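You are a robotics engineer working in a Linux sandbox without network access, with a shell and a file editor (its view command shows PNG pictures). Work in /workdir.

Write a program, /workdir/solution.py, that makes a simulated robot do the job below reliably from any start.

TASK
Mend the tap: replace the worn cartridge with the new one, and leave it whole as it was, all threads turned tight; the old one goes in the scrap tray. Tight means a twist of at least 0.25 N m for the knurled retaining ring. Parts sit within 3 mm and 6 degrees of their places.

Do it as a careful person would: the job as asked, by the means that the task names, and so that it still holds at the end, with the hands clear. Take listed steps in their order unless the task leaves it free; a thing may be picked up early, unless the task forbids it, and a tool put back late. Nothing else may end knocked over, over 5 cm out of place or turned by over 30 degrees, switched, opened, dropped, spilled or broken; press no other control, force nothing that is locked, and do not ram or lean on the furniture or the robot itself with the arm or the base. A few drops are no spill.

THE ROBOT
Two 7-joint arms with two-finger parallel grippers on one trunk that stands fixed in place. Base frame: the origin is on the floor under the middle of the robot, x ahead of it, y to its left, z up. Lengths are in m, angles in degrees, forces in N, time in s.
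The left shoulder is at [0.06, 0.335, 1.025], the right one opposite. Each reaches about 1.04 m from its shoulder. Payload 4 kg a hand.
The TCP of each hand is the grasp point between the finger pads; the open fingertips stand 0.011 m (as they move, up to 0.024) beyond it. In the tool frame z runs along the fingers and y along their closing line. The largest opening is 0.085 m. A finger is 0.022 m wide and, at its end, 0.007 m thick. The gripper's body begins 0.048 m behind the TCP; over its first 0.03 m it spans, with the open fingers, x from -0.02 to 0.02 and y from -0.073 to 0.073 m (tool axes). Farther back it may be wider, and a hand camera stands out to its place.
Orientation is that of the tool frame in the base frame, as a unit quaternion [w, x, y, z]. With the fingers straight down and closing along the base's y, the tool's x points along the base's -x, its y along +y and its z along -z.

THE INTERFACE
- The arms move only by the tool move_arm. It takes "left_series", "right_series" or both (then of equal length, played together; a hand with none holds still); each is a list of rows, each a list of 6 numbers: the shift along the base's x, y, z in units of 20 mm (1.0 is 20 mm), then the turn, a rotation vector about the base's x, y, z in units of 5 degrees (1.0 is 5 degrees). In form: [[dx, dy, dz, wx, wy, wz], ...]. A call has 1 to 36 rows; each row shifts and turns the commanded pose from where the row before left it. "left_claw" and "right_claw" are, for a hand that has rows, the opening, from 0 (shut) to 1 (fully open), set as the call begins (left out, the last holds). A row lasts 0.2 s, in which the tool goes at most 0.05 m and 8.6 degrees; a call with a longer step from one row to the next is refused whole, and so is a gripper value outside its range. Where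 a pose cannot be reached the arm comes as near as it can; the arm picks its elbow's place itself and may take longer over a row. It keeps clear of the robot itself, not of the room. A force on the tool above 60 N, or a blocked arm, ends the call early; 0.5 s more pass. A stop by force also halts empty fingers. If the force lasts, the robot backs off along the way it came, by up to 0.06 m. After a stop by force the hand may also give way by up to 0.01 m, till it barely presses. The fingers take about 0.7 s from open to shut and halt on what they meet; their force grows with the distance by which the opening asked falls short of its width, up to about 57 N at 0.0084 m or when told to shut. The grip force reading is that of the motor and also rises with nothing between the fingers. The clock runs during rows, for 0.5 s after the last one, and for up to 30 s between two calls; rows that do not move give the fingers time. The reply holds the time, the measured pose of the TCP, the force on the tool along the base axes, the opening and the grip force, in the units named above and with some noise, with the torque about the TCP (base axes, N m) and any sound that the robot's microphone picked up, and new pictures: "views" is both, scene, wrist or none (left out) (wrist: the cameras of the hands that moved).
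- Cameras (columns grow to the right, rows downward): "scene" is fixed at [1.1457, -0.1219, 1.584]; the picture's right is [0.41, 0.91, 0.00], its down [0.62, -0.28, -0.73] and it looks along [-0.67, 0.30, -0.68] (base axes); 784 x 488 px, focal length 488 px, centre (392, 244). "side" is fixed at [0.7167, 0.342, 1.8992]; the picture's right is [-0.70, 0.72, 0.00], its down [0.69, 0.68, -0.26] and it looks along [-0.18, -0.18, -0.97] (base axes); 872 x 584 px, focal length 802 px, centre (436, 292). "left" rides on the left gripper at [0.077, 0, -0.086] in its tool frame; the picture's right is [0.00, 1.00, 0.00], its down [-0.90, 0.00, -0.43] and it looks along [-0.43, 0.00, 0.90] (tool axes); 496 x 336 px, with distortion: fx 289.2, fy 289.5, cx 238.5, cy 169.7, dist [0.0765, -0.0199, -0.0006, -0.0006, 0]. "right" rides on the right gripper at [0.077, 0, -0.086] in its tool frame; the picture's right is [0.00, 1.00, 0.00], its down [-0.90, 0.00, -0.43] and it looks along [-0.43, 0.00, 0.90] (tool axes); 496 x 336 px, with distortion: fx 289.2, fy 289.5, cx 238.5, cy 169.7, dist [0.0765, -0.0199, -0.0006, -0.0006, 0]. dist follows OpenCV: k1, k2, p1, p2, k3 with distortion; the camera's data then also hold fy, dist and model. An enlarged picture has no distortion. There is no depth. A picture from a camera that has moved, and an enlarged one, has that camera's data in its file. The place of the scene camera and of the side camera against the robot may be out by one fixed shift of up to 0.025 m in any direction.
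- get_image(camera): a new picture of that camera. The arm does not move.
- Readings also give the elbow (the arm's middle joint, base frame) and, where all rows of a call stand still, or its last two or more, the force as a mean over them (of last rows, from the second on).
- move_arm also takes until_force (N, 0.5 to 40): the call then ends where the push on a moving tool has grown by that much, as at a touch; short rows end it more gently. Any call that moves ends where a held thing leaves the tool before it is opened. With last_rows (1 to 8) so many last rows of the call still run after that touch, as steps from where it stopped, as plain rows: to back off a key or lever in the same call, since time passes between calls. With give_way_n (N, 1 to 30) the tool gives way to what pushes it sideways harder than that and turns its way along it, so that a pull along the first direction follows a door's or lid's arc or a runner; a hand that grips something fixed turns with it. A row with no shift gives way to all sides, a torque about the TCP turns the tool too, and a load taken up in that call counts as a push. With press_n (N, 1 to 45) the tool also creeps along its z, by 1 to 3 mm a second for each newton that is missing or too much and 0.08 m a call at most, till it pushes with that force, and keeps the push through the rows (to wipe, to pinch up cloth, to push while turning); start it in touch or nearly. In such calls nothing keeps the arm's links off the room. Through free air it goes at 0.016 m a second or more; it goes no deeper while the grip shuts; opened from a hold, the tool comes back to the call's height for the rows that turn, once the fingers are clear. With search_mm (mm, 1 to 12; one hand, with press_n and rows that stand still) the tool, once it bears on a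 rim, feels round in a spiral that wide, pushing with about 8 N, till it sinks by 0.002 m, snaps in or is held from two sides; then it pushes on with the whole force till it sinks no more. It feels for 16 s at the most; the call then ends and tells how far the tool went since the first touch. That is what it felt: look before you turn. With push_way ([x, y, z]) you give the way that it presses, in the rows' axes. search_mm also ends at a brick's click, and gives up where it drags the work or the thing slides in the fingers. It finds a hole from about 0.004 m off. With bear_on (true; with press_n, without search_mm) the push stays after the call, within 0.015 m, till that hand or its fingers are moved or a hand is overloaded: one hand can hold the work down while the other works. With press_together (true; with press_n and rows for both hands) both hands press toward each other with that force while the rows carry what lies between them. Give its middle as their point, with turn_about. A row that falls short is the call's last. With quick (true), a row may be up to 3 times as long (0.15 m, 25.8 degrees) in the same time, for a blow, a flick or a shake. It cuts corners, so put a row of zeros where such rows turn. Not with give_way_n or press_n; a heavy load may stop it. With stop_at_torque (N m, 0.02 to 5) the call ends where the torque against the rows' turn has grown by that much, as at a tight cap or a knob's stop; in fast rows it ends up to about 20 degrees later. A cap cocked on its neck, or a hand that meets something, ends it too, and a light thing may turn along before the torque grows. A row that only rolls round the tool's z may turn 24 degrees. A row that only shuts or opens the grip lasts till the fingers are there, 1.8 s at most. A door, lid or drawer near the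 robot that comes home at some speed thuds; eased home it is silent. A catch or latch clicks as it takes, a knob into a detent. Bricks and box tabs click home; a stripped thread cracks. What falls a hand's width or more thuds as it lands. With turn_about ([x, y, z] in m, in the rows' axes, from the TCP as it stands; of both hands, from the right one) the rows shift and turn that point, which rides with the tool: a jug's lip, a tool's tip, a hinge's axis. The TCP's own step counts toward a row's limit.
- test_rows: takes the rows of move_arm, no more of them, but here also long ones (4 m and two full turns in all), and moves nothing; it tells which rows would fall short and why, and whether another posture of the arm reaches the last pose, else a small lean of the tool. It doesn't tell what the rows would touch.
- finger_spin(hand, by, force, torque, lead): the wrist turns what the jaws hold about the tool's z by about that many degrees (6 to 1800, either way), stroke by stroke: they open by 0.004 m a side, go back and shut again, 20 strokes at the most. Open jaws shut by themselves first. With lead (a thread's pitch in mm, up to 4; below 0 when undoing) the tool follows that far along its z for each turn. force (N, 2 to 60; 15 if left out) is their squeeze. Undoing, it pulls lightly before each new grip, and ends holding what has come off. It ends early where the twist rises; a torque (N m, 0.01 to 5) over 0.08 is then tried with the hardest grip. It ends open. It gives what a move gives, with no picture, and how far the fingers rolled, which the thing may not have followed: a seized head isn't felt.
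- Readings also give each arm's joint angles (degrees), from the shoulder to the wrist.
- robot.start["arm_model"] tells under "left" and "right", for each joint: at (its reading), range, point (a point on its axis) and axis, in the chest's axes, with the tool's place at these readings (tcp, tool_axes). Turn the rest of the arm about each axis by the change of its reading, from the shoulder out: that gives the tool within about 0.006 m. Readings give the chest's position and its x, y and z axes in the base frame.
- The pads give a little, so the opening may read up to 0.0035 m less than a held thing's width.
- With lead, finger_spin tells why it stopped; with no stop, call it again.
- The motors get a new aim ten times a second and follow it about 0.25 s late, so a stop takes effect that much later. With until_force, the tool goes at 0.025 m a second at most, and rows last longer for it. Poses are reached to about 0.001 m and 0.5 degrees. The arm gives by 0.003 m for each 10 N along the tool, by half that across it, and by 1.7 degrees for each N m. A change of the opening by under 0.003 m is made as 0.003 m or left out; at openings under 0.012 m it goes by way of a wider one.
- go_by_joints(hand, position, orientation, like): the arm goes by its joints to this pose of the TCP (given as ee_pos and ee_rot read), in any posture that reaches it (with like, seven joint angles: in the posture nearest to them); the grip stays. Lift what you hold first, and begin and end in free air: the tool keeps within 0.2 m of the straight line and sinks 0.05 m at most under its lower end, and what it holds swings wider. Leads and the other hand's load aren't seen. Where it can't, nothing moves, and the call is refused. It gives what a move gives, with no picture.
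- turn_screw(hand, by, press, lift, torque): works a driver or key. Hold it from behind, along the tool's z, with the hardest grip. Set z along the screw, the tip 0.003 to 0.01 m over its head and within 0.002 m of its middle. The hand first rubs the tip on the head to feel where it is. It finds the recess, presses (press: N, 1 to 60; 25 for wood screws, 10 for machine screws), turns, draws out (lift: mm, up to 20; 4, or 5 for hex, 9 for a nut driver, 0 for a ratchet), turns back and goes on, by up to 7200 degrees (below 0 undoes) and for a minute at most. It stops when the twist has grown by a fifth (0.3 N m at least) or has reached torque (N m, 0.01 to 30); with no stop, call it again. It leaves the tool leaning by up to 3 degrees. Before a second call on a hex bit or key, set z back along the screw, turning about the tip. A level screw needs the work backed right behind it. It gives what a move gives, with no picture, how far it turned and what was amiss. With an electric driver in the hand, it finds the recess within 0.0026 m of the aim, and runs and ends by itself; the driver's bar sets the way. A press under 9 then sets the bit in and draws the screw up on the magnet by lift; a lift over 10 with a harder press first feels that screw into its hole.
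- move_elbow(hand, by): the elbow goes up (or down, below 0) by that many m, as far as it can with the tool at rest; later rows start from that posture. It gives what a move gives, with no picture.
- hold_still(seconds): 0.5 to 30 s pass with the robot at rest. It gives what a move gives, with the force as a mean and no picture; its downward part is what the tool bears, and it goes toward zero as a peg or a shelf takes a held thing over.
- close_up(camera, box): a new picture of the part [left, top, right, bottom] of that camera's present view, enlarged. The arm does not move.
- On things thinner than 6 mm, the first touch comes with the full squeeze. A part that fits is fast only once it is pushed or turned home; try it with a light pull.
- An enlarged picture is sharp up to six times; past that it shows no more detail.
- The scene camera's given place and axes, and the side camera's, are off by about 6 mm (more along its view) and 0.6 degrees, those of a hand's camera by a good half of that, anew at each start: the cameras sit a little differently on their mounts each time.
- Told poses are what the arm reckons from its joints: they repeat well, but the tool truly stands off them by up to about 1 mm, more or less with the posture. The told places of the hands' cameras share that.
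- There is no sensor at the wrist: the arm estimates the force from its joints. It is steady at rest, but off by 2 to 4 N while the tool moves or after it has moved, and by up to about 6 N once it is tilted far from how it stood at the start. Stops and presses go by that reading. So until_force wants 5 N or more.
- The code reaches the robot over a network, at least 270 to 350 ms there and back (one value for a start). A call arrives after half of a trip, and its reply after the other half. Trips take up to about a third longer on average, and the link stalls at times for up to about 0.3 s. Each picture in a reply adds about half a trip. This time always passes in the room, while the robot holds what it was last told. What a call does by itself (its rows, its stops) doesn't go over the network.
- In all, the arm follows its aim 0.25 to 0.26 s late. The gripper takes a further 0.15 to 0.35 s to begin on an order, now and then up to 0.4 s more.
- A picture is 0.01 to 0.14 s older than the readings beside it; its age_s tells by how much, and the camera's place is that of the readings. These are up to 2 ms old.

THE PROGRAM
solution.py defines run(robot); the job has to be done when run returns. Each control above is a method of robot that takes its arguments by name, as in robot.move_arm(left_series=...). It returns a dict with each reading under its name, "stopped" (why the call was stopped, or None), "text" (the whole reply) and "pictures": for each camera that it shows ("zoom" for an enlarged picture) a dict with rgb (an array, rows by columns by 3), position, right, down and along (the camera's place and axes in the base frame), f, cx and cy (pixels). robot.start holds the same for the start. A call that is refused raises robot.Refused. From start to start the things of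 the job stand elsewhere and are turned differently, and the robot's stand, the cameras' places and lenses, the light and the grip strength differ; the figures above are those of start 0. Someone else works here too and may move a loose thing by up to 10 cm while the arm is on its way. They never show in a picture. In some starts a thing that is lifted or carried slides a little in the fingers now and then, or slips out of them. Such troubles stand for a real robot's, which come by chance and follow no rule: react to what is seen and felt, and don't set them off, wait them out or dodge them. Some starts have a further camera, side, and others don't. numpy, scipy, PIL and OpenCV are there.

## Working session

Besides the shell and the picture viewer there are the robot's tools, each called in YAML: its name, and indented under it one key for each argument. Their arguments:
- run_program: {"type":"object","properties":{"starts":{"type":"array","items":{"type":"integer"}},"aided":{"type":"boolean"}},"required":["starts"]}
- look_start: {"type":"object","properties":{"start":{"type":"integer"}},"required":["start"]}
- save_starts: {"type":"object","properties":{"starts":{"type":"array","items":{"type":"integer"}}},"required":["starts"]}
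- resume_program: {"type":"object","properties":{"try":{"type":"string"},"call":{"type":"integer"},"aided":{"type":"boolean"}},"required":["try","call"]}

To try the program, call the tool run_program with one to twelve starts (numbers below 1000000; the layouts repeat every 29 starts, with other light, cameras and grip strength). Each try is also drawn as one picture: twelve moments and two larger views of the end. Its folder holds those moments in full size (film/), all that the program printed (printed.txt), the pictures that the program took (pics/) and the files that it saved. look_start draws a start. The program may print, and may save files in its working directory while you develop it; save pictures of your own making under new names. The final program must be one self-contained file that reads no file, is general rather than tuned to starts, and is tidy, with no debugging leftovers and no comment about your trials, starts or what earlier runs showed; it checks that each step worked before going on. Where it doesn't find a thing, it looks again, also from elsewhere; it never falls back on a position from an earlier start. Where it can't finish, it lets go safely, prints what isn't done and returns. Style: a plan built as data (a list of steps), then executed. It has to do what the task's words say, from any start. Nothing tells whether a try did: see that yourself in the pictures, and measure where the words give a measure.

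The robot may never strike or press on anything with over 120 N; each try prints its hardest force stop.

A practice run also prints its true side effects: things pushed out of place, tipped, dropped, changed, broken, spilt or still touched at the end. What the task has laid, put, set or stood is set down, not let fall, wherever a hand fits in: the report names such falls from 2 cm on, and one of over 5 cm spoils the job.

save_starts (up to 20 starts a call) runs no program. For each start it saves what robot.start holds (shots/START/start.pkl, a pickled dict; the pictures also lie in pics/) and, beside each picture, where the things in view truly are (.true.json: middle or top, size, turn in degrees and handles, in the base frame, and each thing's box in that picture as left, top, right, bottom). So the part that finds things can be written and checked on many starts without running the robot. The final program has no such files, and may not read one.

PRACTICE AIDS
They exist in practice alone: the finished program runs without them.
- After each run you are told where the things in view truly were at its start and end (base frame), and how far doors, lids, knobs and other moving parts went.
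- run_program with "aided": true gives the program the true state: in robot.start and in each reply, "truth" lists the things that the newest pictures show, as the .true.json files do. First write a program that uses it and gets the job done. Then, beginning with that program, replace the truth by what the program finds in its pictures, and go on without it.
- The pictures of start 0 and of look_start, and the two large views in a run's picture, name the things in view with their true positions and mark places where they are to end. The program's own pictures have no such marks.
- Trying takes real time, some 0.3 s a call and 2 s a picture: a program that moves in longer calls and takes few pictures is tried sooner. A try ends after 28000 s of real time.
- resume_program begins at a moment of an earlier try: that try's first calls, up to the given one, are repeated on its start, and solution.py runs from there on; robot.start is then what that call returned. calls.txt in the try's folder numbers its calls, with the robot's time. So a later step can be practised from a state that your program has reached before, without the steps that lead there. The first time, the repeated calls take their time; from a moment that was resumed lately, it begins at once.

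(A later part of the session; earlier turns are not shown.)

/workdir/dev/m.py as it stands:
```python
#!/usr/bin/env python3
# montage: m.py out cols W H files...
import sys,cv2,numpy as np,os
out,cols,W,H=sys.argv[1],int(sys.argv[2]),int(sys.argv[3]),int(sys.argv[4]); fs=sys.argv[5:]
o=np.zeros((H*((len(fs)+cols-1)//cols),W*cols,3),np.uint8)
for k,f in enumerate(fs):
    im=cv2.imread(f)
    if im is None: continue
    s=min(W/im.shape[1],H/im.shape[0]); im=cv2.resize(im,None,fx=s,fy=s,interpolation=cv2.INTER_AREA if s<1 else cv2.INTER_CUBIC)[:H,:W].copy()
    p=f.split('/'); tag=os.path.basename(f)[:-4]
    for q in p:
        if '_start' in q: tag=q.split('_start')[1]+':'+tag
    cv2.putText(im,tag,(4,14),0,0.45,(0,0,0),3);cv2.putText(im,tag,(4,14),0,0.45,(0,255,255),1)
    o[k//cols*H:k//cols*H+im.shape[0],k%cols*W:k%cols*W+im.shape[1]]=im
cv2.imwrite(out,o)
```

View /tmp/v/a.png

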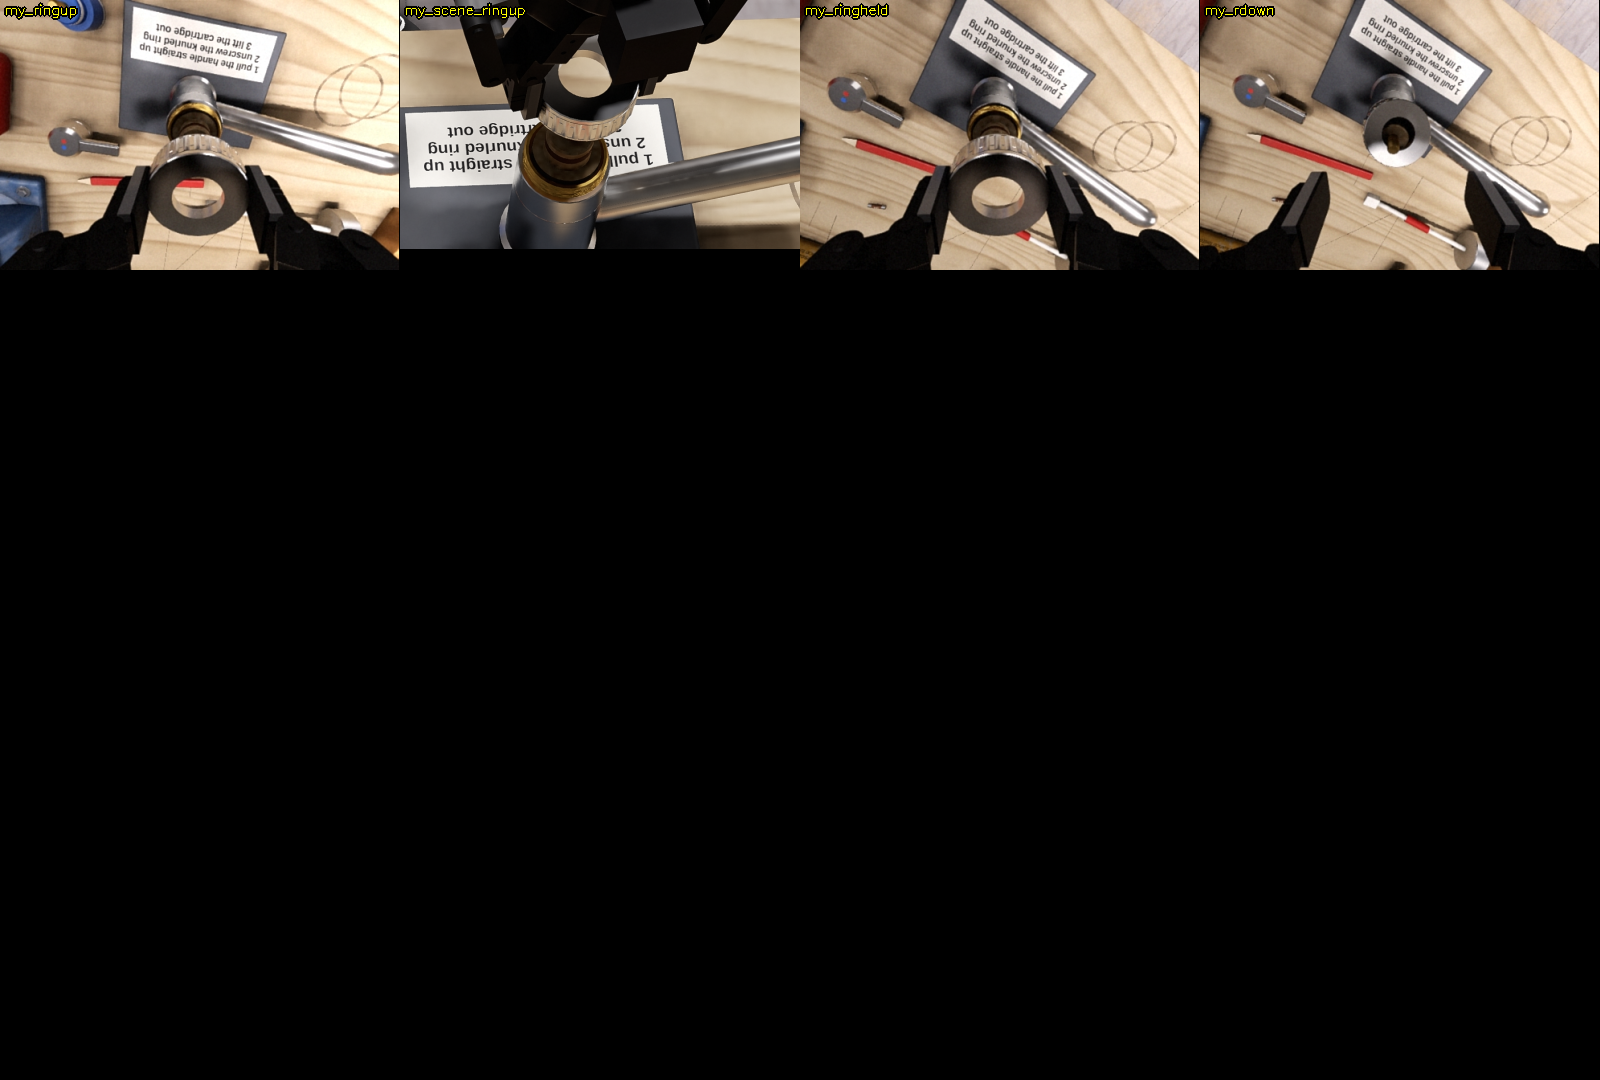

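```bash
cd /workdir; cat > dev/lib2.py <<'E'
import numpy as np, cv2, pickle, time
from scipy.spatial.transform import Rotation as Rot
DOWN=np.diag([-1.,1.,-1.])
def wrap(a): return (a+180)%360-180
def rot(v): return Rot.from_rotvec(v,degrees=True).as_matrix()
def rotvec(R): return Rot.from_matrix(R).as_rotvec(degrees=True)
def quat2R(q): return Rot.from_quat([q[1],q[2],q[3],q[0]]).as_matrix()
def attitude(yaw,lean=(0,0)): return rot([lean[0],lean[1],0])@rot([0,0,yaw])@DOWN
def split(R):
    z=R[:,2]; ax=np.cross([0,0,-1.],z); s=np.linalg.norm(ax)
    lean=ax/max(s,1e-9)*np.degrees(np.arctan2(s,-z[2])); F=rot(-lean)@R
    return np.degrees(np.arctan2(-F[0,1],F[1,1])),lean[:2]
def project(pic,P):
    d=np.asarray(P,float)-pic['position']
    x,y,z=d@pic['right'],d@pic['down'],d@pic['along']
    x,y=x/z,y/z
    if pic.get('dist') is not None:
        k1,k2,p1,p2,k3=pic['dist']; r2=x*x+y*y; k=1+k1*r2+k2*r2*r2+k3*r2**3
        x,y=x*k+2*p1*x*y+p2*(r2+2*x*x), y*k+p1*(r2+2*y*y)+2*p2*x*y
    return np.stack([pic['f']*x+pic['cx'],pic.get('fy',pic['f'])*y+pic['cy']],-1)
class Kin:
    def __init__(s,start,hand):
        m=start['arm_model'][hand]
        C=np.array(start['chest axes'],float).T; c=np.array(start['chest position'],float)
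        s.at=np.array(m['at'],float); s.lim=np.array(m['range'],float)
        s.pt=np.array(m['point'])@C.T+c
        ax=np.array(m['axis'])@C.T; s.ax=ax/np.linalg.norm(ax,axis=1)[:,None]
        s.tcp=C@np.array(m['tcp'])+c
        s.R0=Rot.from_matrix(C@np.array(m['tool_axes']).T).as_matrix()
        _,_,P,A=s.fk(np.zeros(7)); s.sh=P[1]; s.s1=np.sign(A[0][2]); s.s7=np.sign(A[6][2])
    def fk(s,q):
        Rs=Rot.from_rotvec(s.ax*np.radians(np.asarray(q)-s.at)[:,None]).as_matrix()
        R=np.eye(3); t=np.zeros(3); P=np.zeros((7,3)); A=np.zeros((7,3))
        for i in range(7):
            P[i]=R@s.pt[i]+t; A[i]=R@s.ax[i]
            t=t+R@(s.pt[i]-Rs[i]@s.pt[i]); R=R@Rs[i]
        return R@s.tcp+t,R@s.R0,P,A
    def az(s,p): return np.degrees(np.arctan2(p[1]-s.sh[1],p[0]-s.sh[0]))
    def ik(s,p,R,margin=3,n=60):
        az=s.az(p); yaw=split(R)[0]
        q=np.array([s.s1*az,30,0,60,0,90,np.clip(wrap(180-s.s7*(yaw-az)),-165,165)])
        lo,hi=s.lim[:,0]+margin,s.lim[:,1]-margin
        for _ in range(n):
            pp,RR,P,A=s.fk(q)
            e=np.r_[p-pp,0.3*np.radians(rotvec(R@RR.T))]
            if np.linalg.norm(e)<3e-4: return q
            J=np.r_[np.cross(A,pp-P).T,0.3*A.T]; J[:,2]=0
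            dq=np.degrees(J.T@np.linalg.solve(J@J.T+1e-4*np.eye(6),e))
            q=np.clip(q+dq*min(1,20/np.abs(dq).max()),lo,hi)
        return None
class Arm:
    def __init__(s,robot,hand):
        s.r=robot; s.h=hand; s.last=robot.start
        s.K=Kin(robot.start if 'arm_model' in robot.start else pickle.load(open('/workdir/shots/0/start.pkl','rb')),hand); s.sync()
    def sync(s): s.cp,s.cR=s.pos,s.R
    @property
    def pos(s): return np.array(s.last[s.h+'_ee_pos'])
    @property
    def R(s): return quat2R(s.last[s.h+'_ee_rot'])
    @property
    def q(s): return np.array(s.last[s.h+'_joint angles'])
    @property
    def w(s): return s.last[s.h+'_width']
    def show(s,tag=''):
        r=s.last;h=s.h; yaw,lean=split(s.R)
        print(tag,'t',r['clock'],'p',r[h+'_ee_pos'],'yaw %.1f'%yaw,'l',np.round(lean,1),'F',r[h+'_ft_force'],'T',r[h+'_wrist_torque'],'w',r[h+'_width'],'g',r[h+'_grip_force'],'J',np.round(s.q).astype(int))
        extra=[l for l in r['text'].split('\n') if not l.startswith(('clock','left_','right_','chest','left joints allow','right joints allow'))]
        if extra: print('    >>',extra)
    def rows(s,rows,claw=None,tag='',**k):
        k[s.h+'_series']=[list(map(float,x)) for x in rows]
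        if claw is not None: k[s.h+'_claw']=float(claw)
        s.last=s.r.move_arm(**k); s.show(tag)
        for x in rows: s.cp=s.cp+0.02*np.array(x[:3]); s.cR=rot(5*np.array(x[3:]))@s.cR
        if s.last['stopped'] or 'out of reach' in s.last['text'] or 'press_n' in k: s.sync()
        return s.last
    def go(s,p,yaw=None,lean=(0,0),claw=None,step=0.035,tag='go',**k):
        p=np.array(p,float); y0,l0=split(s.cR); lean=np.array(lean,float)
        if yaw is None: y1=y0
        else:
            nom=180-s.K.s7*s.q[6]; az0=s.K.az(s.cp); az1=s.K.az(p)
            y0=az0+nom+wrap(y0-az0-nom); y1=az1+(yaw-az1)%360
        n=int(max(1,np.ceil(np.linalg.norm(p-s.cp)/step),np.ceil(np.hypot(y1-y0,np.linalg.norm(lean-l0))/8)))
        Rs=[attitude(y0+(y1-y0)*t,l0+(lean-l0)*t) for t in np.linspace(0,1,n+1)]
        rows=[np.r_[(p-s.cp)/n/0.02,rotvec(Rs[i+1]@Rs[i].T)/5] for i in range(n)]
        for i in range(0,n,36):
            s.rows(rows[i:i+36],claw,tag,**k)
            if 'out of reach' in s.last['text']: raise RuntimeError('reach')
            if s.last['stopped']: break
        return s.last
    def by(s,d=(0,0,0),yaw=0,n=None,claw=None,tag='by',**k):
        d=np.array(d,float)
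        n=n or int(max(1,np.ceil(np.linalg.norm(d)/0.02),np.ceil(abs(yaw)/8)))
        return s.rows([np.r_[d/n/0.02,0,0,yaw/n/5]]*n,claw,tag,**k)
    def grip(s,claw,tag='grip'): return s.rows([[0]*6],claw,tag)
    def jgo(s,p,yaw,lean=(0,0)):
        R=attitude(yaw,lean); q=s.K.ik(np.array(p,float),R); x=Rot.from_matrix(R).as_quat()
        s.last=s.r.go_by_joints(hand=s.h,position=[float(v) for v in p],orientation=[float(x[3]),float(x[0]),float(x[1]),float(x[2])],like=[float(v) for v in q]); s.show('jgo'); s.cp,s.cR=np.array(p,float),R
    def spin(s,**k):
        s.last=s.r.finger_spin(hand=s.h,**k); s.show('spin'); s.sync(); return s.last
    def pic(s,name=None,cam=None):
        cam=cam or s.h
        r=s.r.get_image(camera=cam); p=r['pictures'][cam]
        if name: save(name,p,r)
        return p
    def zoom(s,P,half,name=None,cam=None,pic=None):
        cam=cam or s.h
        pic=pic or s.pic(cam=cam)
        u=project(pic,P); dist=(np.array(P)-pic['position'])@pic['along']; h=half*pic['f']/dist
        H,W=pic['rgb'].shape[:2]
        box=[int(max(0,u[0]-h)),int(max(0,u[1]-h)),int(min(W,u[0]+h)),int(min(H,u[1]+h))]
        if box[2]-box[0]<10 or box[3]-box[1]<10: return None
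        r=s.r.close_up(camera=cam,box=box); p=r['pictures']['zoom']
        if name: save(name,p,r)
        return p
def save(name,p,r=None):
    cv2.imwrite('my_'+name+'.png',p['rgb'][:,:,::-1])
    q=dict(p)
    if r: q['reply']={k:v for k,v in r.items() if k!='pictures'}
    pickle.dump(q,open('my_'+name+'.pkl','wb'))
def truth(r): return {t['name']:t for t in r.get('truth',[])}
def tr(a,tag='',keys=('cartridge','knurled','mixer handle')):
    r=a.r.move_arm(**{a.h+'_series':[[0]*6]},views='both')
    for n,t in truth(r).items():
        if any(k in n for k in keys): print('   TRUE',tag,n,t.get('centre'),t.get('yaw'),t.get('tilt'),t.get('foot_top_z'))
    return truth(r)
E
cat > dev/e3.py <<'E'
def run(robot):
    a=Arm(robot,'left'); x,y=0.545,0.22
    D=90
    a.by([0,0,0.01],n=5); a.by([0,0,0.05],n=5)
    a.go([x,y,1.06],D)
    rx,ry=0.46,0.0
    a.jgo([x,y,1.06],D)
    a.go([rx,ry,1.06],D); a.go([rx,ry,0.888],D); a.pic('ringheld')
    a.by([0,0,-0.025],until_force=6,n=20); a.grip(0.85); a.by([0,0,0.07]); p=a.pic('rdown'); a.zoom([rx,ry,0.86],0.04,'zrdown',pic=p); tr(a)
    a.go([rx,ry,1.06],D); a.go([x,y,1.06],D); p=a.pic('noring'); a.zoom([x,y,0.975],0.04,'znoring',pic=p)
    a.go([x,y,0.994],D,claw=0.5); a.grip(0); a.pic('oldgrip')
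    for i in range(4): a.by([0,0,0.003],tag='pull')
    a.go([x,y,1.07],D); a.pic('oldup'); a.zoom([x,y,1.01],0.06,'scene_oldup',cam='scene');tr(a)
    a.go([0.577,-0.049,1.02],D)
    a.go([0.577,-0.049,0.93],D)
    a.by([0,0,-0.025],until_force=6,n=20); a.grip(0.6); a.by([0,0,0.07]); p=a.pic('olddown'); tr(a)
    a.go([0.55,0.0,1.05],D); a.zoom([x,y,0.96],0.04,'scene_empty',cam='scene'); a.go([x,y,1.05],D); p=a.pic('empty'); a.zoom([x,y,0.965],0.04,'zempty',pic=p)
    a.go([x,y+0.075,1.03],D); p=a.pic('empty2'); a.zoom([x,y,0.955],0.04,'zempty2',pic=p)
E
cat dev/lib2.py dev/e3.py > solution.py
```

```text
(no output)
```

resume_program:
  try: "005_start8"
  call: 24
  aided: true

```text
start 8: the program crashed; ended at 180 s after 5 calls; force stops 0; side effects: mixer tap ring is still touched; picture: runs/007_start8/film.png
truly, at the start (base frame, m): new cartridge middle [0.479, 0.098, 0.885], turned -163.0 degrees; knurled retaining ring middle [0.545, 0.22, 0.962], turned -90.0 degrees; mixer handle middle [0.545, 0.241, 0.991], turned -90.0 degrees; mixer tap scrap top [0.577, -0.049, 0.854], turned -99.0 degrees; scrap tray middle [0.577, -0.049, 0.864], turned -99.0 degrees; mixer tap middle [0.53, 0.271, 0.912], turned -90.0 degrees; vice jaw middle [0.77, -0.121, 0.931], slid to 0.03 (shut 0.0, open 0.06); flat pencil middle [0.681, 0.171, 0.853], turned -82.0 degrees; vice handle middle [0.77, -0.204, 0.925], turned to 1800.0 degrees (shut 0.0, open 3600.0)
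truly, at the end (base frame, m): new cartridge middle [0.479, 0.098, 0.885], turned -163.0 degrees; knurled retaining ring middle [0.502, 0.1, 1.044], turned -84.0 degrees; mixer handle middle [0.621, 0.102, 0.867], turned -91.0 degrees; worn cartridge middle [0.545, 0.22, 0.963], turned -90.0 degrees; mixer tap scrap top [0.577, -0.049, 0.854], turned -99.0 degrees; mixer tap middle [0.53, 0.271, 0.912], turned -90.0 degrees; scrap tray middle [0.577, -0.049, 0.864], turned -99.0 degrees; flat pencil middle [0.681, 0.171, 0.853], turned -82.0 degrees; 13 amp plug fuse middle [0.78, 0.16, 0.853], turned -70.0 degrees; vice jaw middle [0.77, -0.121, 0.931], slid to 0.03 (shut 0.0, open 0.06); handles drawer middle [0.65, 0.263, 0.723], slid to 0.0 (shut 0.0, open 0.359); vice handle middle [0.77, -0.204, 0.925], turned to 1800.0 degrees (shut 0.0, open 3600.0); spotlight with spliced lead middle [0.701, 0.369, 0.88], turned -86.0 degrees
truly, parts that move: vice jaw slides from 0 (shut) to 60 (open) mm: 30 at the start, 30 to 30 on the way, 30 at the end; vice handle turns from 0 (shut) to 3600 (open) degrees: 1800 at the start, 1800 to 1800 on the way, 1800 at the end; handles drawer slides from 0 (shut) to 359 (open) mm: 0 at the start, 0 to 0 on the way, 0 at the end; abrasives drawer slides from 0 (shut) to 359 (open) mm: 0 at the start, 0 to 0 on the way, 0 at the end
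by t 166.4 p [0.545, 0.2203, 0.9958] yaw 10.2 l [0.  0.8] F [-0.9, -2.0, -0.4] T [0.24, -0.21, -0.05] w 0.0508 g 33.0 J [  48   40   67   80  -36   84 -173]
by t 168.4 p [0.5451, 0.2205, 1.0454] yaw 10.3 l [0.  0.8] F [0.4, -0.6, -2.3] T [0.06, -0.08, -0.1] w 0.0508 g 31.8 J [  48   39   72   73  -37   93 -173]
go t 176.5 p [0.5451, 0.2199, 1.06] yaw 90.3 l [0.2 0. ] F [0.2, -0.8, 0.3] T [0.04, -0.11, 0.06] w 0.0508 g 31.5 J [17 26  8 70 -3 84 80]
jgo t 177.9 p [0.5452, 0.2199, 1.06] yaw 89.8 l [ 0.2 -0. ] F [-0.6, -1.0, -0.8] T [0.08, -0.22, 0.06] w 0.0508 g 32.0 J [13 26  0 70  0 84 77]
go t 179.7 p [0.5025, 0.1022, 1.0582] yaw 91.0 l [-6.3  2.3] F [11.7, 27.5, -7.1] T [-3.84, 1.53, -0.24] w 0.0508 g 31.9 J [20 26 -4 71 -5 83 65]
    >> ['left hand out of reach, approached as far as the arm can: row 5 (row 5: the arm would meet the other arm; short by 0.025 m and 0.0 degrees)']
Traceback (most recent call last):
  File "solution.py", line 133, in run
    a.go([rx,ry,1.06],D); a.go([rx,ry,0.888],D); a.pic('ringheld')
    ~~~~^^^^^^^^^^^^^^^^
  File "solution.py", line 87, in go
    if 'out of reach' in s.last['text']: raise RuntimeError('reach')
                                         ^^^^^^^^^^^^^^^^^^^^^^^^^^^
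RuntimeError: reach
```

```bash
cd /workdir; d=$(ls -d runs/* | tail -1); cut -c1-190 $d/printed.txt | grep -v 'new cart\|mixer handle\|>> ."stopped in'; tail -1 $d/calls.txt; cd $d; ../../dev/m.py /tmp/v/a.png 4 400 270 my_{ringheld,zrdown,znoring,oldgrip,oldup,scene_oldup,olddown,empty,zempty,empty2,zempty2,scene_empty}.png
```

```text
by t 166.4 p [0.545, 0.2203, 0.9958] yaw 10.2 l [0.  0.8] F [-0.9, -2.0, -0.4] T [0.24, -0.21, -0.05] w 0.0508 g 33.0 J [  48   40   67   80  -36   84 -173]
by t 168.4 p [0.5451, 0.2205, 1.0454] yaw 10.3 l [0.  0.8] F [0.4, -0.6, -2.3] T [0.06, -0.08, -0.1] w 0.0508 g 31.8 J [  48   39   72   73  -37   93 -173]
go t 176.5 p [0.5451, 0.2199, 1.06] yaw 90.3 l [0.2 0. ] F [0.2, -0.8, 0.3] T [0.04, -0.11, 0.06] w 0.0508 g 31.5 J [17 26  8 70 -3 84 80]
jgo t 177.9 p [0.5452, 0.2199, 1.06] yaw 89.8 l [ 0.2 -0. ] F [-0.6, -1.0, -0.8] T [0.08, -0.22, 0.06] w 0.0508 g 32.0 J [13 26  0 70  0 84 77]
go t 179.7 p [0.5025, 0.1022, 1.0582] yaw 91.0 l [-6.3  2.3] F [11.7, 27.5, -7.1] T [-3.84, 1.53, -0.24] w 0.0508 g 31.9 J [20 26 -4 71 -5 83 65]
    >> ['left hand out of reach, approached as far as the arm can: row 5 (row 5: the arm would meet the other arm; short by 0.025 m and 0.0 degrees)']
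Traceback (most recent call last):
  File "solution.py", line 133, in run
    a.go([rx,ry,1.06],D); a.go([rx,ry,0.888],D); a.pic('ringheld')
    ~~~~^^^^^^^^^^^^^^^^
  File "solution.py", line 87, in go
    if 'out of reach' in s.last['text']: raise RuntimeError('reach')
                                         ^^^^^^^^^^^^^^^^^^^^^^^^^^^
RuntimeError: reach
29 179.7 s move_arm[ WARN:0@0.006] global loadsave.cpp:275 findDecoder imread_('my_ringheld.png'): can't open/read file: check file path/integrity
[ WARN:0@0.007] global loadsave.cpp:275 findDecoder imread_('my_zrdown.png'): can't open/read file: check file path/integrity
[ WARN:0@0.007] global loadsave.cpp:275 findDecoder imread_('my_znoring.png'): can't open/read file: check file path/integrity
[ WARN:0@0.007] global loadsave.cpp:275 findDecoder imread_('my_oldgrip.png'): can't open/read file: check file path/integrity
[ WARN:0@0.007] global loadsave.cpp:275 findDecoder imread_('my_oldup.png'): can't open/read file: check file path/integrity
[ WARN:0@0.007] global loadsave.cpp:275 findDecoder imread_('my_scene_oldup.png'): can't open/read file: check file path/integrity
[ WARN:0@0.007] global loadsave.cpp:275 findDecoder imread_('my_olddown.png'): can't open/read file: check file path/integrity
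[ WARN:0@0.007] global loadsave.cpp:275 findDecoder imread_('my_empty.png'): can't open/read file: check file path/integrity
[ WARN:0@0.007] global loadsave.cpp:275 findDecoder imread_('my_zempty.png'): can't open/read file: check file path/integrity
[ WARN:0@0.007] global loadsave.cpp:275 findDecoder imread_('my_empty2.png'): can't open/read file: check file path/integrity
[ WARN:0@0.007] global loadsave.cpp:275 findDecoder imread_('my_zempty2.png'): can't open/read file: check file path/integrity
[ WARN:0@0.007] global loadsave.cpp:275 findDecoder imread_('my_scene_empty.png'): can't open/read file: check file path/integrity
```

View /tmp/v/a.png

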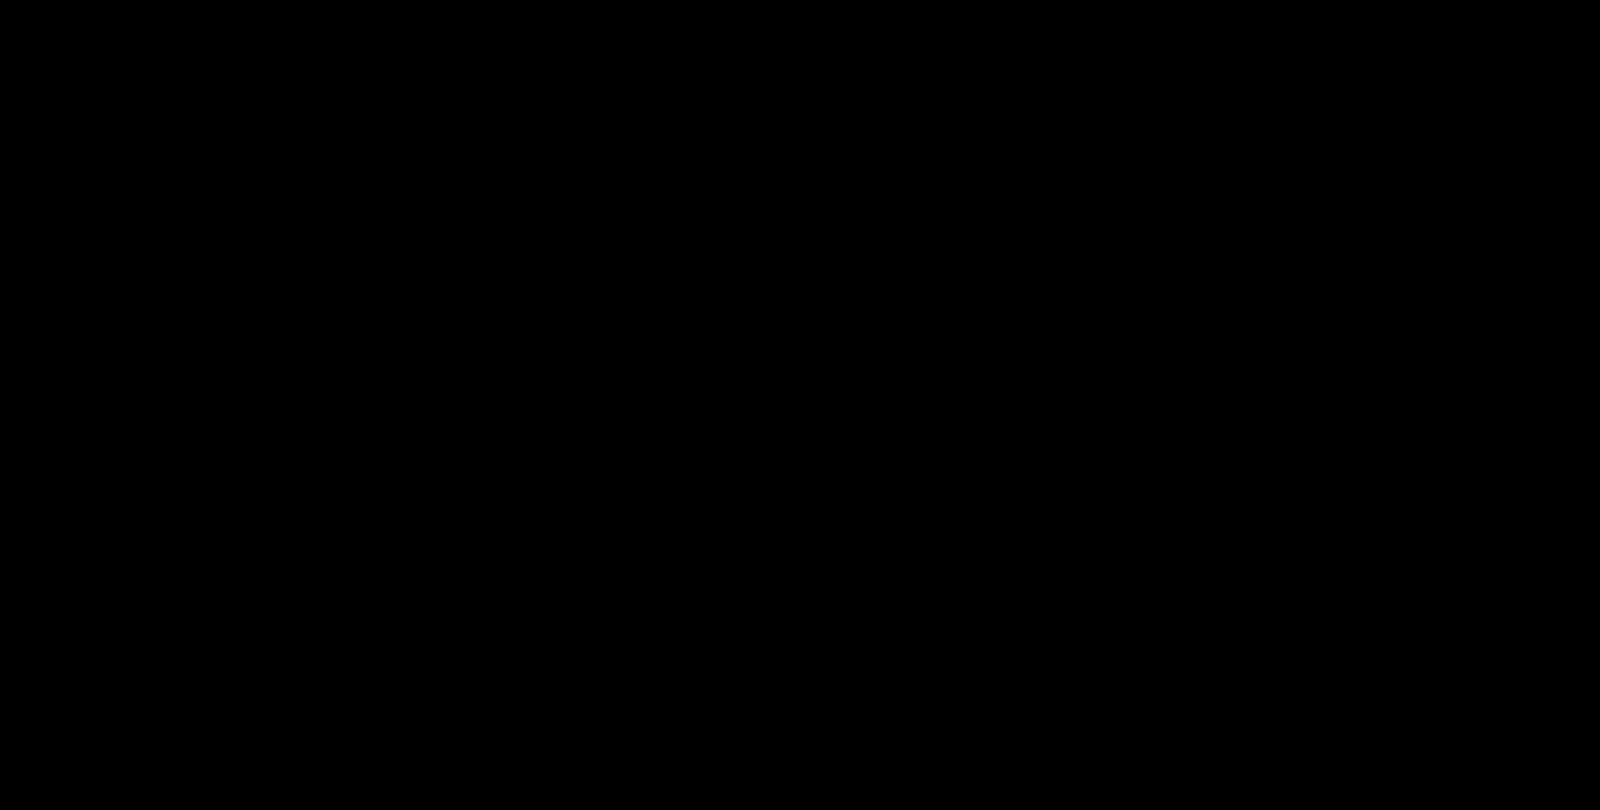

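```bash
cd /workdir; sed -i "s/^    D=90$/    D=90; b=Arm(robot,'right'); b.jgo([0.25,-0.62,1.22],180-56)/" dev/e3.py; cat dev/lib2.py dev/e3.py > solution.py
```

```text
(no output)
```

resume_program:
  try: "005_start8"
  call: 24
  aided: true

```text
start 8: the program ran to its end; ended at 238 s after 46 calls; force stops 0; side effects: none; picture: runs/008_start8/film.png
truly, at the start (base frame, m): new cartridge middle [0.479, 0.098, 0.885], turned -163.0 degrees; knurled retaining ring middle [0.545, 0.22, 0.962], turned -90.0 degrees; mixer handle middle [0.545, 0.241, 0.991], turned -90.0 degrees; mixer tap scrap top [0.577, -0.049, 0.854], turned -99.0 degrees; scrap tray middle [0.577, -0.049, 0.864], turned -99.0 degrees; mixer tap middle [0.53, 0.271, 0.912], turned -90.0 degrees; vice jaw middle [0.77, -0.121, 0.931], slid to 0.03 (shut 0.0, open 0.06); flat pencil middle [0.681, 0.171, 0.853], turned -82.0 degrees; vice handle middle [0.77, -0.204, 0.925], turned to 1800.0 degrees (shut 0.0, open 3600.0)
truly, at the end (base frame, m): new cartridge middle [0.479, 0.098, 0.885], turned -163.0 degrees; knurled retaining ring middle [0.461, 0.001, 0.86], turned -85.0 degrees; mixer handle middle [0.621, 0.102, 0.867], turned -91.0 degrees; worn cartridge middle [0.577, -0.049, 0.89], turned -90.0 degrees; mixer tap scrap top [0.577, -0.049, 0.854], turned -99.0 degrees; mixer tap middle [0.53, 0.271, 0.912], turned -90.0 degrees; flat pencil middle [0.681, 0.171, 0.853], turned -82.0 degrees; spotlight with spliced lead middle [0.701, 0.369, 0.88], turned -86.0 degrees; 13 amp plug fuse middle [0.78, 0.16, 0.853], turned -70.0 degrees; handles drawer middle [0.65, 0.263, 0.723], slid to 0.0 (shut 0.0, open 0.359); scrap tray middle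 [0.577, -0.049, 0.864], turned -99.0 degrees; water hammer damper middle [0.49, 0.655, 0.896], turned -90.0 degrees; damper holder middle [0.49, 0.655, 0.858], turned -90.0 degrees; stop end middle [0.585, 0.68, 0.866], turned -90.0 degrees; heat gun middle [0.899, 0.452, 0.879], turned 180.0 degrees; abrasives drawer middle [0.65, 0.263, 0.61], slid to 0.0 (shut 0.0, open 0.359)
truly, parts that move: vice jaw slides from 0 (shut) to 60 (open) mm: 30 at the start, 30 to 30 on the way, 30 at the end; vice handle turns from 0 (shut) to 3600 (open) degrees: 1800 at the start, 1800 to 1800 on the way, 1800 at the end; handles drawer slides from 0 (shut) to 359 (open) mm: 0 at the start, 0 to 0 on the way, 0 at the end; abrasives drawer slides from 0 (shut) to 359 (open) mm: 0 at the start, 0 to 0 on the way, 0 at the end
1 g 32.9 J [11 28 -2 79  1 73 76]
pull t 211.7 p [0.5449, 0.2197, 1.0001] yaw 90.2 l [-0.2 -0. ] F [-0.5, -0.3, -2.7] T [0.14, -0.33, -0.01] w 0.0241 g 33.0 J [11 28 -2 78  1 74 76]
pull t 212.7 p [0.5448, 0.2198, 1.0032] yaw 90.2 l [-0.2 -0. ] F [-1.5, -0.9, -2.9] T [0.18, -0.41, -0.1] w 0.0241 g 32.8 J [11 28 -2 78  1 74 76]
pull t 213.7 p [0.5451, 0.2196, 1.0065] yaw 90.2 l [-0.2 -0. ] F [-2.3, -0.1, -2.0] T [0.03, -0.51, -0.07] w 0.0241 g 32.9 J [11 28 -2 78  1 75 76]
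go t 215.0 p [0.5447, 0.2196, 1.0704] yaw 90.2 l [-0.2 -0. ] F [-0.8, 0.2, -0.4] T [-0.12, -0.32, 0.06] w 0.0241 g 32.9 J [11 26 -2 68  1 86 76]
   TRUE  new cartridge [0.479, 0.098, 0.885] -163.0 0 [0.85, 0.921]
   TRUE  knurled retaining ring [0.461, 0.001, 0.86] -85.0 0 [0.85, 0.87]
   TRUE  mixer handle [0.621, 0.102, 0.867] -91.0 0 [0.85, 0.884]
   TRUE  worn cartridge [0.545, 0.22, 1.039] -90.0 0 [1.003, 1.074]
go t 220.2 p [0.5768, -0.0494, 1.02] yaw 90.3 l [-0.2 -0. ] F [-0.5, -0.5, -1.5] T [0.14, -0.19, 0.02] w 0.0241 g 33.1 J [35 52 -4 30  3 98 52]
go t 221.7 p [0.5764, -0.0491, 0.9311] yaw 90.3 l [-0.2 -0. ] F [0.2, -0.6, -1.7] T [0.37, -0.18, 0.13] w 0.0241 g 32.5 J [35 52 -2 47  2 81 53]
by t 224.9 p [0.5767, -0.0491, 0.9207] yaw 90.3 l [-0.2 -0. ] F [-1.3, -0.7, 0.7] T [0.24, -0.49, 0.21] w 0.0241 g 32.8 J [35 52 -2 48  2 80 53]
    >> ["stopped in row 12 (left hand): the force on the tool changed by as much as was asked; the commanded pose now lies on the row's line, as far along as the tool got"]
grip t 226.5 p [0.5767, -0.0491, 0.9207] yaw 90.3 l [-0.2 -0. ] F [-1.3, -0.7, 0.7] T [0.24, -0.47, 0.21] w 0.0515 g 0.0 J [35 52 -2 48  2 80 53]
by t 228.1 p [0.5764, -0.049, 0.9907] yaw 90.3 l [-0.1 -0.1] F [0.2, 0.7, -1.8] T [-0.04, -0.1, -0.01] w 0.0515 g 0.2 J [35 51 -2 38  2 92 53]
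   TRUE  new cartridge [0.479, 0.098, 0.885] -163.0 0 [0.85, 0.921]
   TRUE  knurled retaining ring [0.461, 0.001, 0.86] -85.0 0 [0.85, 0.87]
   TRUE  mixer handle [0.621, 0.102, 0.867] -91.0 0 [0.85, 0.884]
   TRUE  worn cartridge [0.577, -0.049, 0.89] -90.0 0 [0.854, 0.925]
go t 231.3 p [0.5496, -0.0006, 1.0506] yaw 89.8 l [ 0.1 -0.1] F [-0.2, -0.4, -1.1] T [0.03, -0.14, 0.16] w 0.0515 g 0.1 J [33 41 -3 46  2 93 55]
go t 235.1 p [0.5451, 0.2189, 1.0499] yaw 89.7 l [0.1 0.1] F [-1.1, -0.7, -1.8] T [0.1, -0.27, 0.02] w 0.0515 g 0.1 J [11 26 -3 71  2 82 76]
go t 237.5 p [0.5455, 0.2937, 1.0299] yaw 89.7 l [0.  0.2] F [-2.0, -1.5, -0.7] T [0.29, -0.52, -0.04] w 0.0515 g 0.0 J [ 4 25 -1 77  0 78 86]
```

```bash
cd /workdir; d=$(ls -d runs/* | tail -1); cut -c1-170 $d/printed.txt | grep -v 'new cart\|mixer handle\|>> ."stopped in' | tail -32; tail -1 $d/calls.txt; cd $d; ../../dev/m.py /tmp/v/a.png 4 400 270 my_{ringheld,zrdown,znoring,oldgrip,oldup,scene_oldup,olddown,empty,zempty,empty2,zempty2,scene_empty}.png
```

```text
by t 174.3 p [0.5457, 0.2202, 0.9952] yaw 10.2 l [0.  0.8] F [-0.5, -0.3, -3.3] T [0.15, -0.28, -0.1] w 0.0508 g 31.8 J [  48   40   67   80  -36   84 -173]
by t 176.8 p [0.545, 0.2192, 1.0446] yaw 10.2 l [0.  0.8] F [-0.4, -1.0, -1.7] T [0.24, -0.26, 0.09] w 0.0508 g 32.1 J [  49   40   72   73  -37   93 -173]
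go t 184.9 p [0.5452, 0.2194, 1.0595] yaw 90.4 l [0.1 0.1] F [-0.3, -1.1, -1.2] T [0.15, -0.26, 0.08] w 0.0508 g 32.6 J [17 26  8 70 -3 84 80]
jgo t 186.3 p [0.5449, 0.2193, 1.06] yaw 89.8 l [0.1 0.1] F [0.1, -0.9, -1.8] T [0.15, -0.18, 0.01] w 0.0508 g 32.5 J [12 26 -1 70  0 84 77]
go t 189.4 p [0.4609, 0.0007, 1.0606] yaw 89.8 l [-0.  -0.2] F [-2.5, 0.0, 0.2] T [-0.01, -0.55, 0.06] w 0.0508 g 32.6 J [36 29 -6 65  3 86 49]
go t 191.1 p [0.4601, -0.0002, 0.8879] yaw 89.8 l [-0.1 -0.1] F [-1.3, -1.9, -0.1] T [0.21, -0.32, -0.09] w 0.0508 g 32.1 J [36 37 -5 85  3 58 48]
by t 195.2 p [0.4604, 0.0009, 0.8745] yaw 89.8 l [0. 0.] F [0.4, -0.2, 1.1] T [-0.12, -0.16, 0.06] w 0.0508 g 32.8 J [36 38 -5 86  4 56 48]
grip t 196.9 p [0.4604, 0.0009, 0.8745] yaw 89.8 l [0. 0.] F [0.7, -0.2, 0.7] T [-0.12, -0.13, 0.06] w 0.0727 g 0.0 J [36 38 -5 86  4 56 48]
by t 198.5 p [0.4606, 0.001, 0.9444] yaw 89.8 l [ 0.1 -0.1] F [0.5, 0.5, -1.3] T [-0.05, -0.15, -0.08] w 0.0727 g 0.1 J [36 33 -6 80  3 67 48]
   TRUE  knurled retaining ring [0.461, 0.001, 0.86] -85.0 0 [0.85, 0.87]
   TRUE  worn cartridge [0.545, 0.22, 0.963] -90.0 0 [0.928, 0.999]
go t 202.2 p [0.4603, -0.0006, 1.0607] yaw 89.8 l [ 0.1 -0.1] F [-1.6, -1.3, 0.2] T [0.15, -0.41, 0.12] w 0.0727 g 0.0 J [36 29 -6 65  3 86 48]
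go t 204.6 p [0.5451, 0.2199, 1.0603] yaw 90.3 l [-0.2  0.1] F [-1.1, 0.3, -0.1] T [-0.06, -0.4, 0.04] w 0.0727 g 0.1 J [12 26 -2 70  0 84 77]
go t 207.2 p [0.5452, 0.2197, 0.9944] yaw 90.2 l [-0.2 -0. ] F [-1.0, -0.2, -0.9] T [0.07, -0.49, 0.06] w 0.0428 g 0.2 J [11 28 -2 79  1 73 76]
grip t 209.2 p [0.5452, 0.2197, 0.9947] yaw 90.2 l [-0.2 -0. ] F [-1.0, -0.2, -0.8] T [0.07, -0.5, 0.06] w 0.0241 g 32.4 J [11 28 -2 79  1 73 76]
pull t 210.7 p [0.545, 0.2196, 0.9967] yaw 90.2 l [-0.2 -0. ] F [-1.9, 0.3, -1.5] T [-0.01, -0.61, 0.03] w 0.0241 g 32.9 J [11 28 -2 79  1 73 76]
pull t 211.7 p [0.5449, 0.2197, 1.0001] yaw 90.2 l [-0.2 -0. ] F [-0.5, -0.3, -2.7] T [0.14, -0.33, -0.01] w 0.0241 g 33.0 J [11 28 -2 78  1 74 76]
pull t 212.7 p [0.5448, 0.2198, 1.0032] yaw 90.2 l [-0.2 -0. ] F [-1.5, -0.9, -2.9] T [0.18, -0.41, -0.1] w 0.0241 g 32.8 J [11 28 -2 78  1 74 76]
pull t 213.7 p [0.5451, 0.2196, 1.0065] yaw 90.2 l [-0.2 -0. ] F [-2.3, -0.1, -2.0] T [0.03, -0.51, -0.07] w 0.0241 g 32.9 J [11 28 -2 78  1 75 76]
go t 215.0 p [0.5447, 0.2196, 1.0704] yaw 90.2 l [-0.2 -0. ] F [-0.8, 0.2, -0.4] T [-0.12, -0.32, 0.06] w 0.0241 g 32.9 J [11 26 -2 68  1 86 76]
   TRUE  knurled retaining ring [0.461, 0.001, 0.86] -85.0 0 [0.85, 0.87]
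   TRUE  worn cartridge [0.545, 0.22, 1.039] -90.0 0 [1.003, 1.074]
go t 220.2 p [0.5768, -0.0494, 1.02] yaw 90.3 l [-0.2 -0. ] F [-0.5, -0.5, -1.5] T [0.14, -0.19, 0.02] w 0.0241 g 33.1 J [35 52 -4 30  3 98 52]
go t 221.7 p [0.5764, -0.0491, 0.9311] yaw 90.3 l [-0.2 -0. ] F [0.2, -0.6, -1.7] T [0.37, -0.18, 0.13] w 0.0241 g 32.5 J [35 52 -2 47  2 81 53]
by t 224.9 p [0.5767, -0.0491, 0.9207] yaw 90.3 l [-0.2 -0. ] F [-1.3, -0.7, 0.7] T [0.24, -0.49, 0.21] w 0.0241 g 32.8 J [35 52 -2 48  2 80 53]
grip t 226.5 p [0.5767, -0.0491, 0.9207] yaw 90.3 l [-0.2 -0. ] F [-1.3, -0.7, 0.7] T [0.24, -0.47, 0.21] w 0.0515 g 0.0 J [35 52 -2 48  2 80 53]
by t 228.1 p [0.5764, -0.049, 0.9907] yaw 90.3 l [-0.1 -0.1] F [0.2, 0.7, -1.8] T [-0.04, -0.1, -0.01] w 0.0515 g 0.2 J [35 51 -2 38  2 92 53]
   TRUE  knurled retaining ring [0.461, 0.001, 0.86] -85.0 0 [0.85, 0.87]
   TRUE  worn cartridge [0.577, -0.049, 0.89] -90.0 0 [0.854, 0.925]
go t 231.3 p [0.5496, -0.0006, 1.0506] yaw 89.8 l [ 0.1 -0.1] F [-0.2, -0.4, -1.1] T [0.03, -0.14, 0.16] w 0.0515 g 0.1 J [33 41 -3 46  2 93 55]
go t 235.1 p [0.5451, 0.2189, 1.0499] yaw 89.7 l [0.1 0.1] F [-1.1, -0.7, -1.8] T [0.1, -0.27, 0.02] w 0.0515 g 0.1 J [11 26 -3 71  2 82 76]
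go t 237.5 p [0.5455, 0.2937, 1.0299] yaw 89.7 l [0.  0.2] F [-2.0, -1.5, -0.7] T [0.29, -0.52, -0.04] w 0.0515 g 0.0 J [ 4 25 -1 77  0 78 86]
70 238.2 s close_up
```

View /tmp/v/a.png

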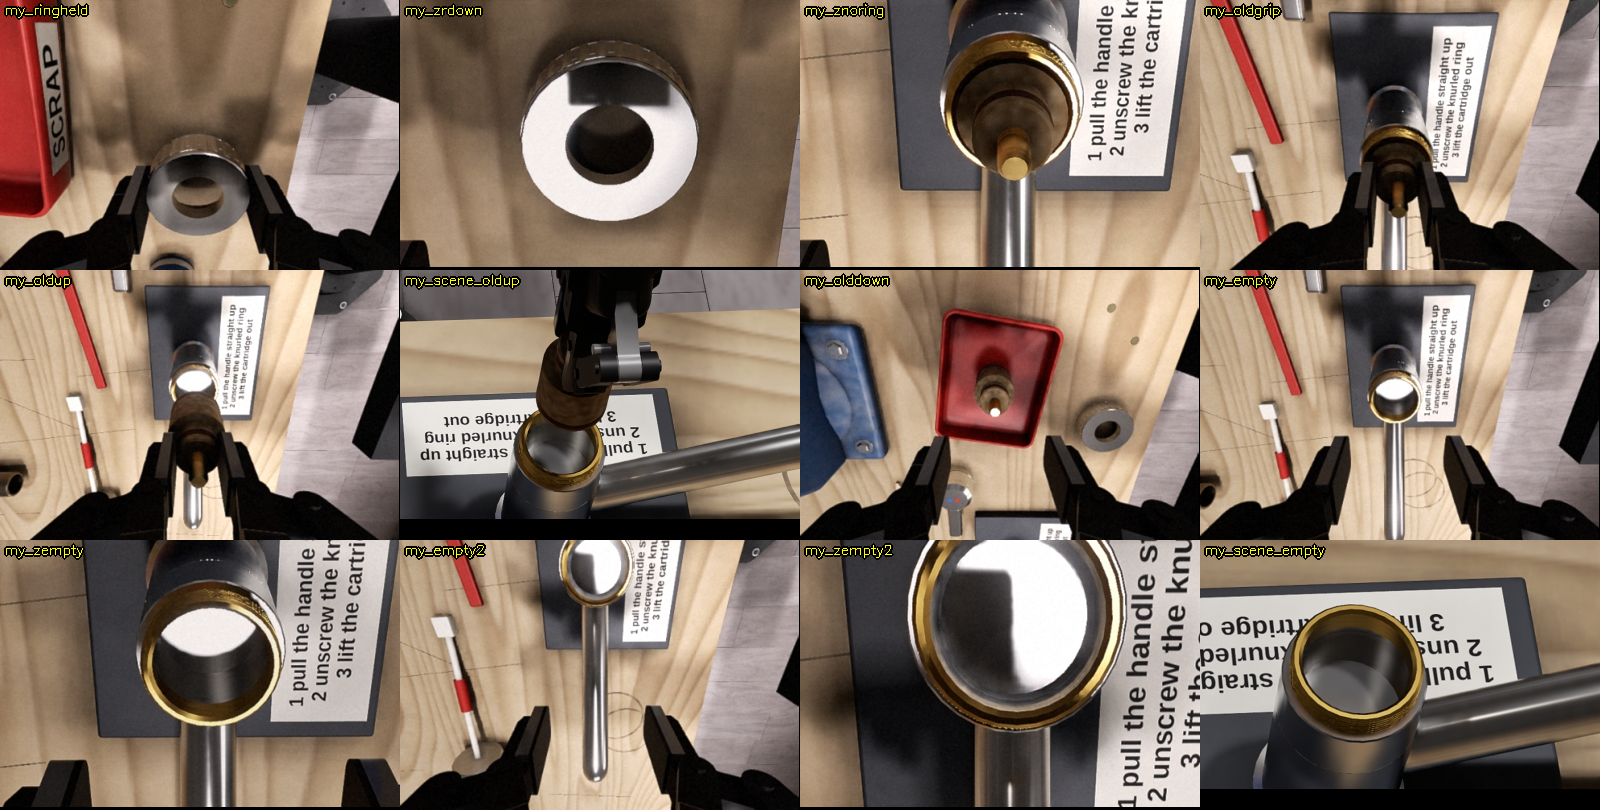

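```bash
cd /workdir; cat > dev/e4.py <<'E'
def run(robot):
    a=Arm(robot,'left'); x,y=0.545,0.22; D=90
    nx,ny=0.479,0.098
    a.go([x,y,1.06],D); a.go([nx,ny,1.06],D); a.go([nx,ny,0.916],D,claw=0.55); a.grip(0); a.zoom([nx,ny,0.9],0.04,'newheld')
    a.go([nx,ny,1.06],D); a.go([x+0.001,y,1.06],D); a.go([x+0.001,y,1.04],D)
    a.by([0,0,-0.055],until_force=6,n=28); tr(a)
    a.by(n=5,press_n=15,tag='press'); a.grip(0.6); a.go([x,y,1.06],D); tr(a)
    a.zoom([x,y,0.975],0.04,'newin')
    rx,ry=0.461,0.001
    a.go([rx,ry,1.06],D,claw=0.85); a.go([rx,ry,0.875],D); a.grip(0); a.go([rx,ry,1.06],D); a.go([x,y,1.06],250); a.go([x,y,1.02],250)
    a.by([0,0,-0.05],until_force=6,n=25); tr(a)
    a.by(n=3,press_n=8,tag='press'); tr(a)
    a.by(yaw=-160,n=12,press_n=8,tag='start'); tr(a)
    a.grip(0.75); a.by(yaw=160,n=10); tr(a)
    for i in range(8):
        a.spin(by=360,force=30,lead=1.5,torque=0.35); tr(a)
        if a.last['stopped']: break
E
cat dev/lib2.py dev/e4.py > solution.py
```

```text
(no output)
```

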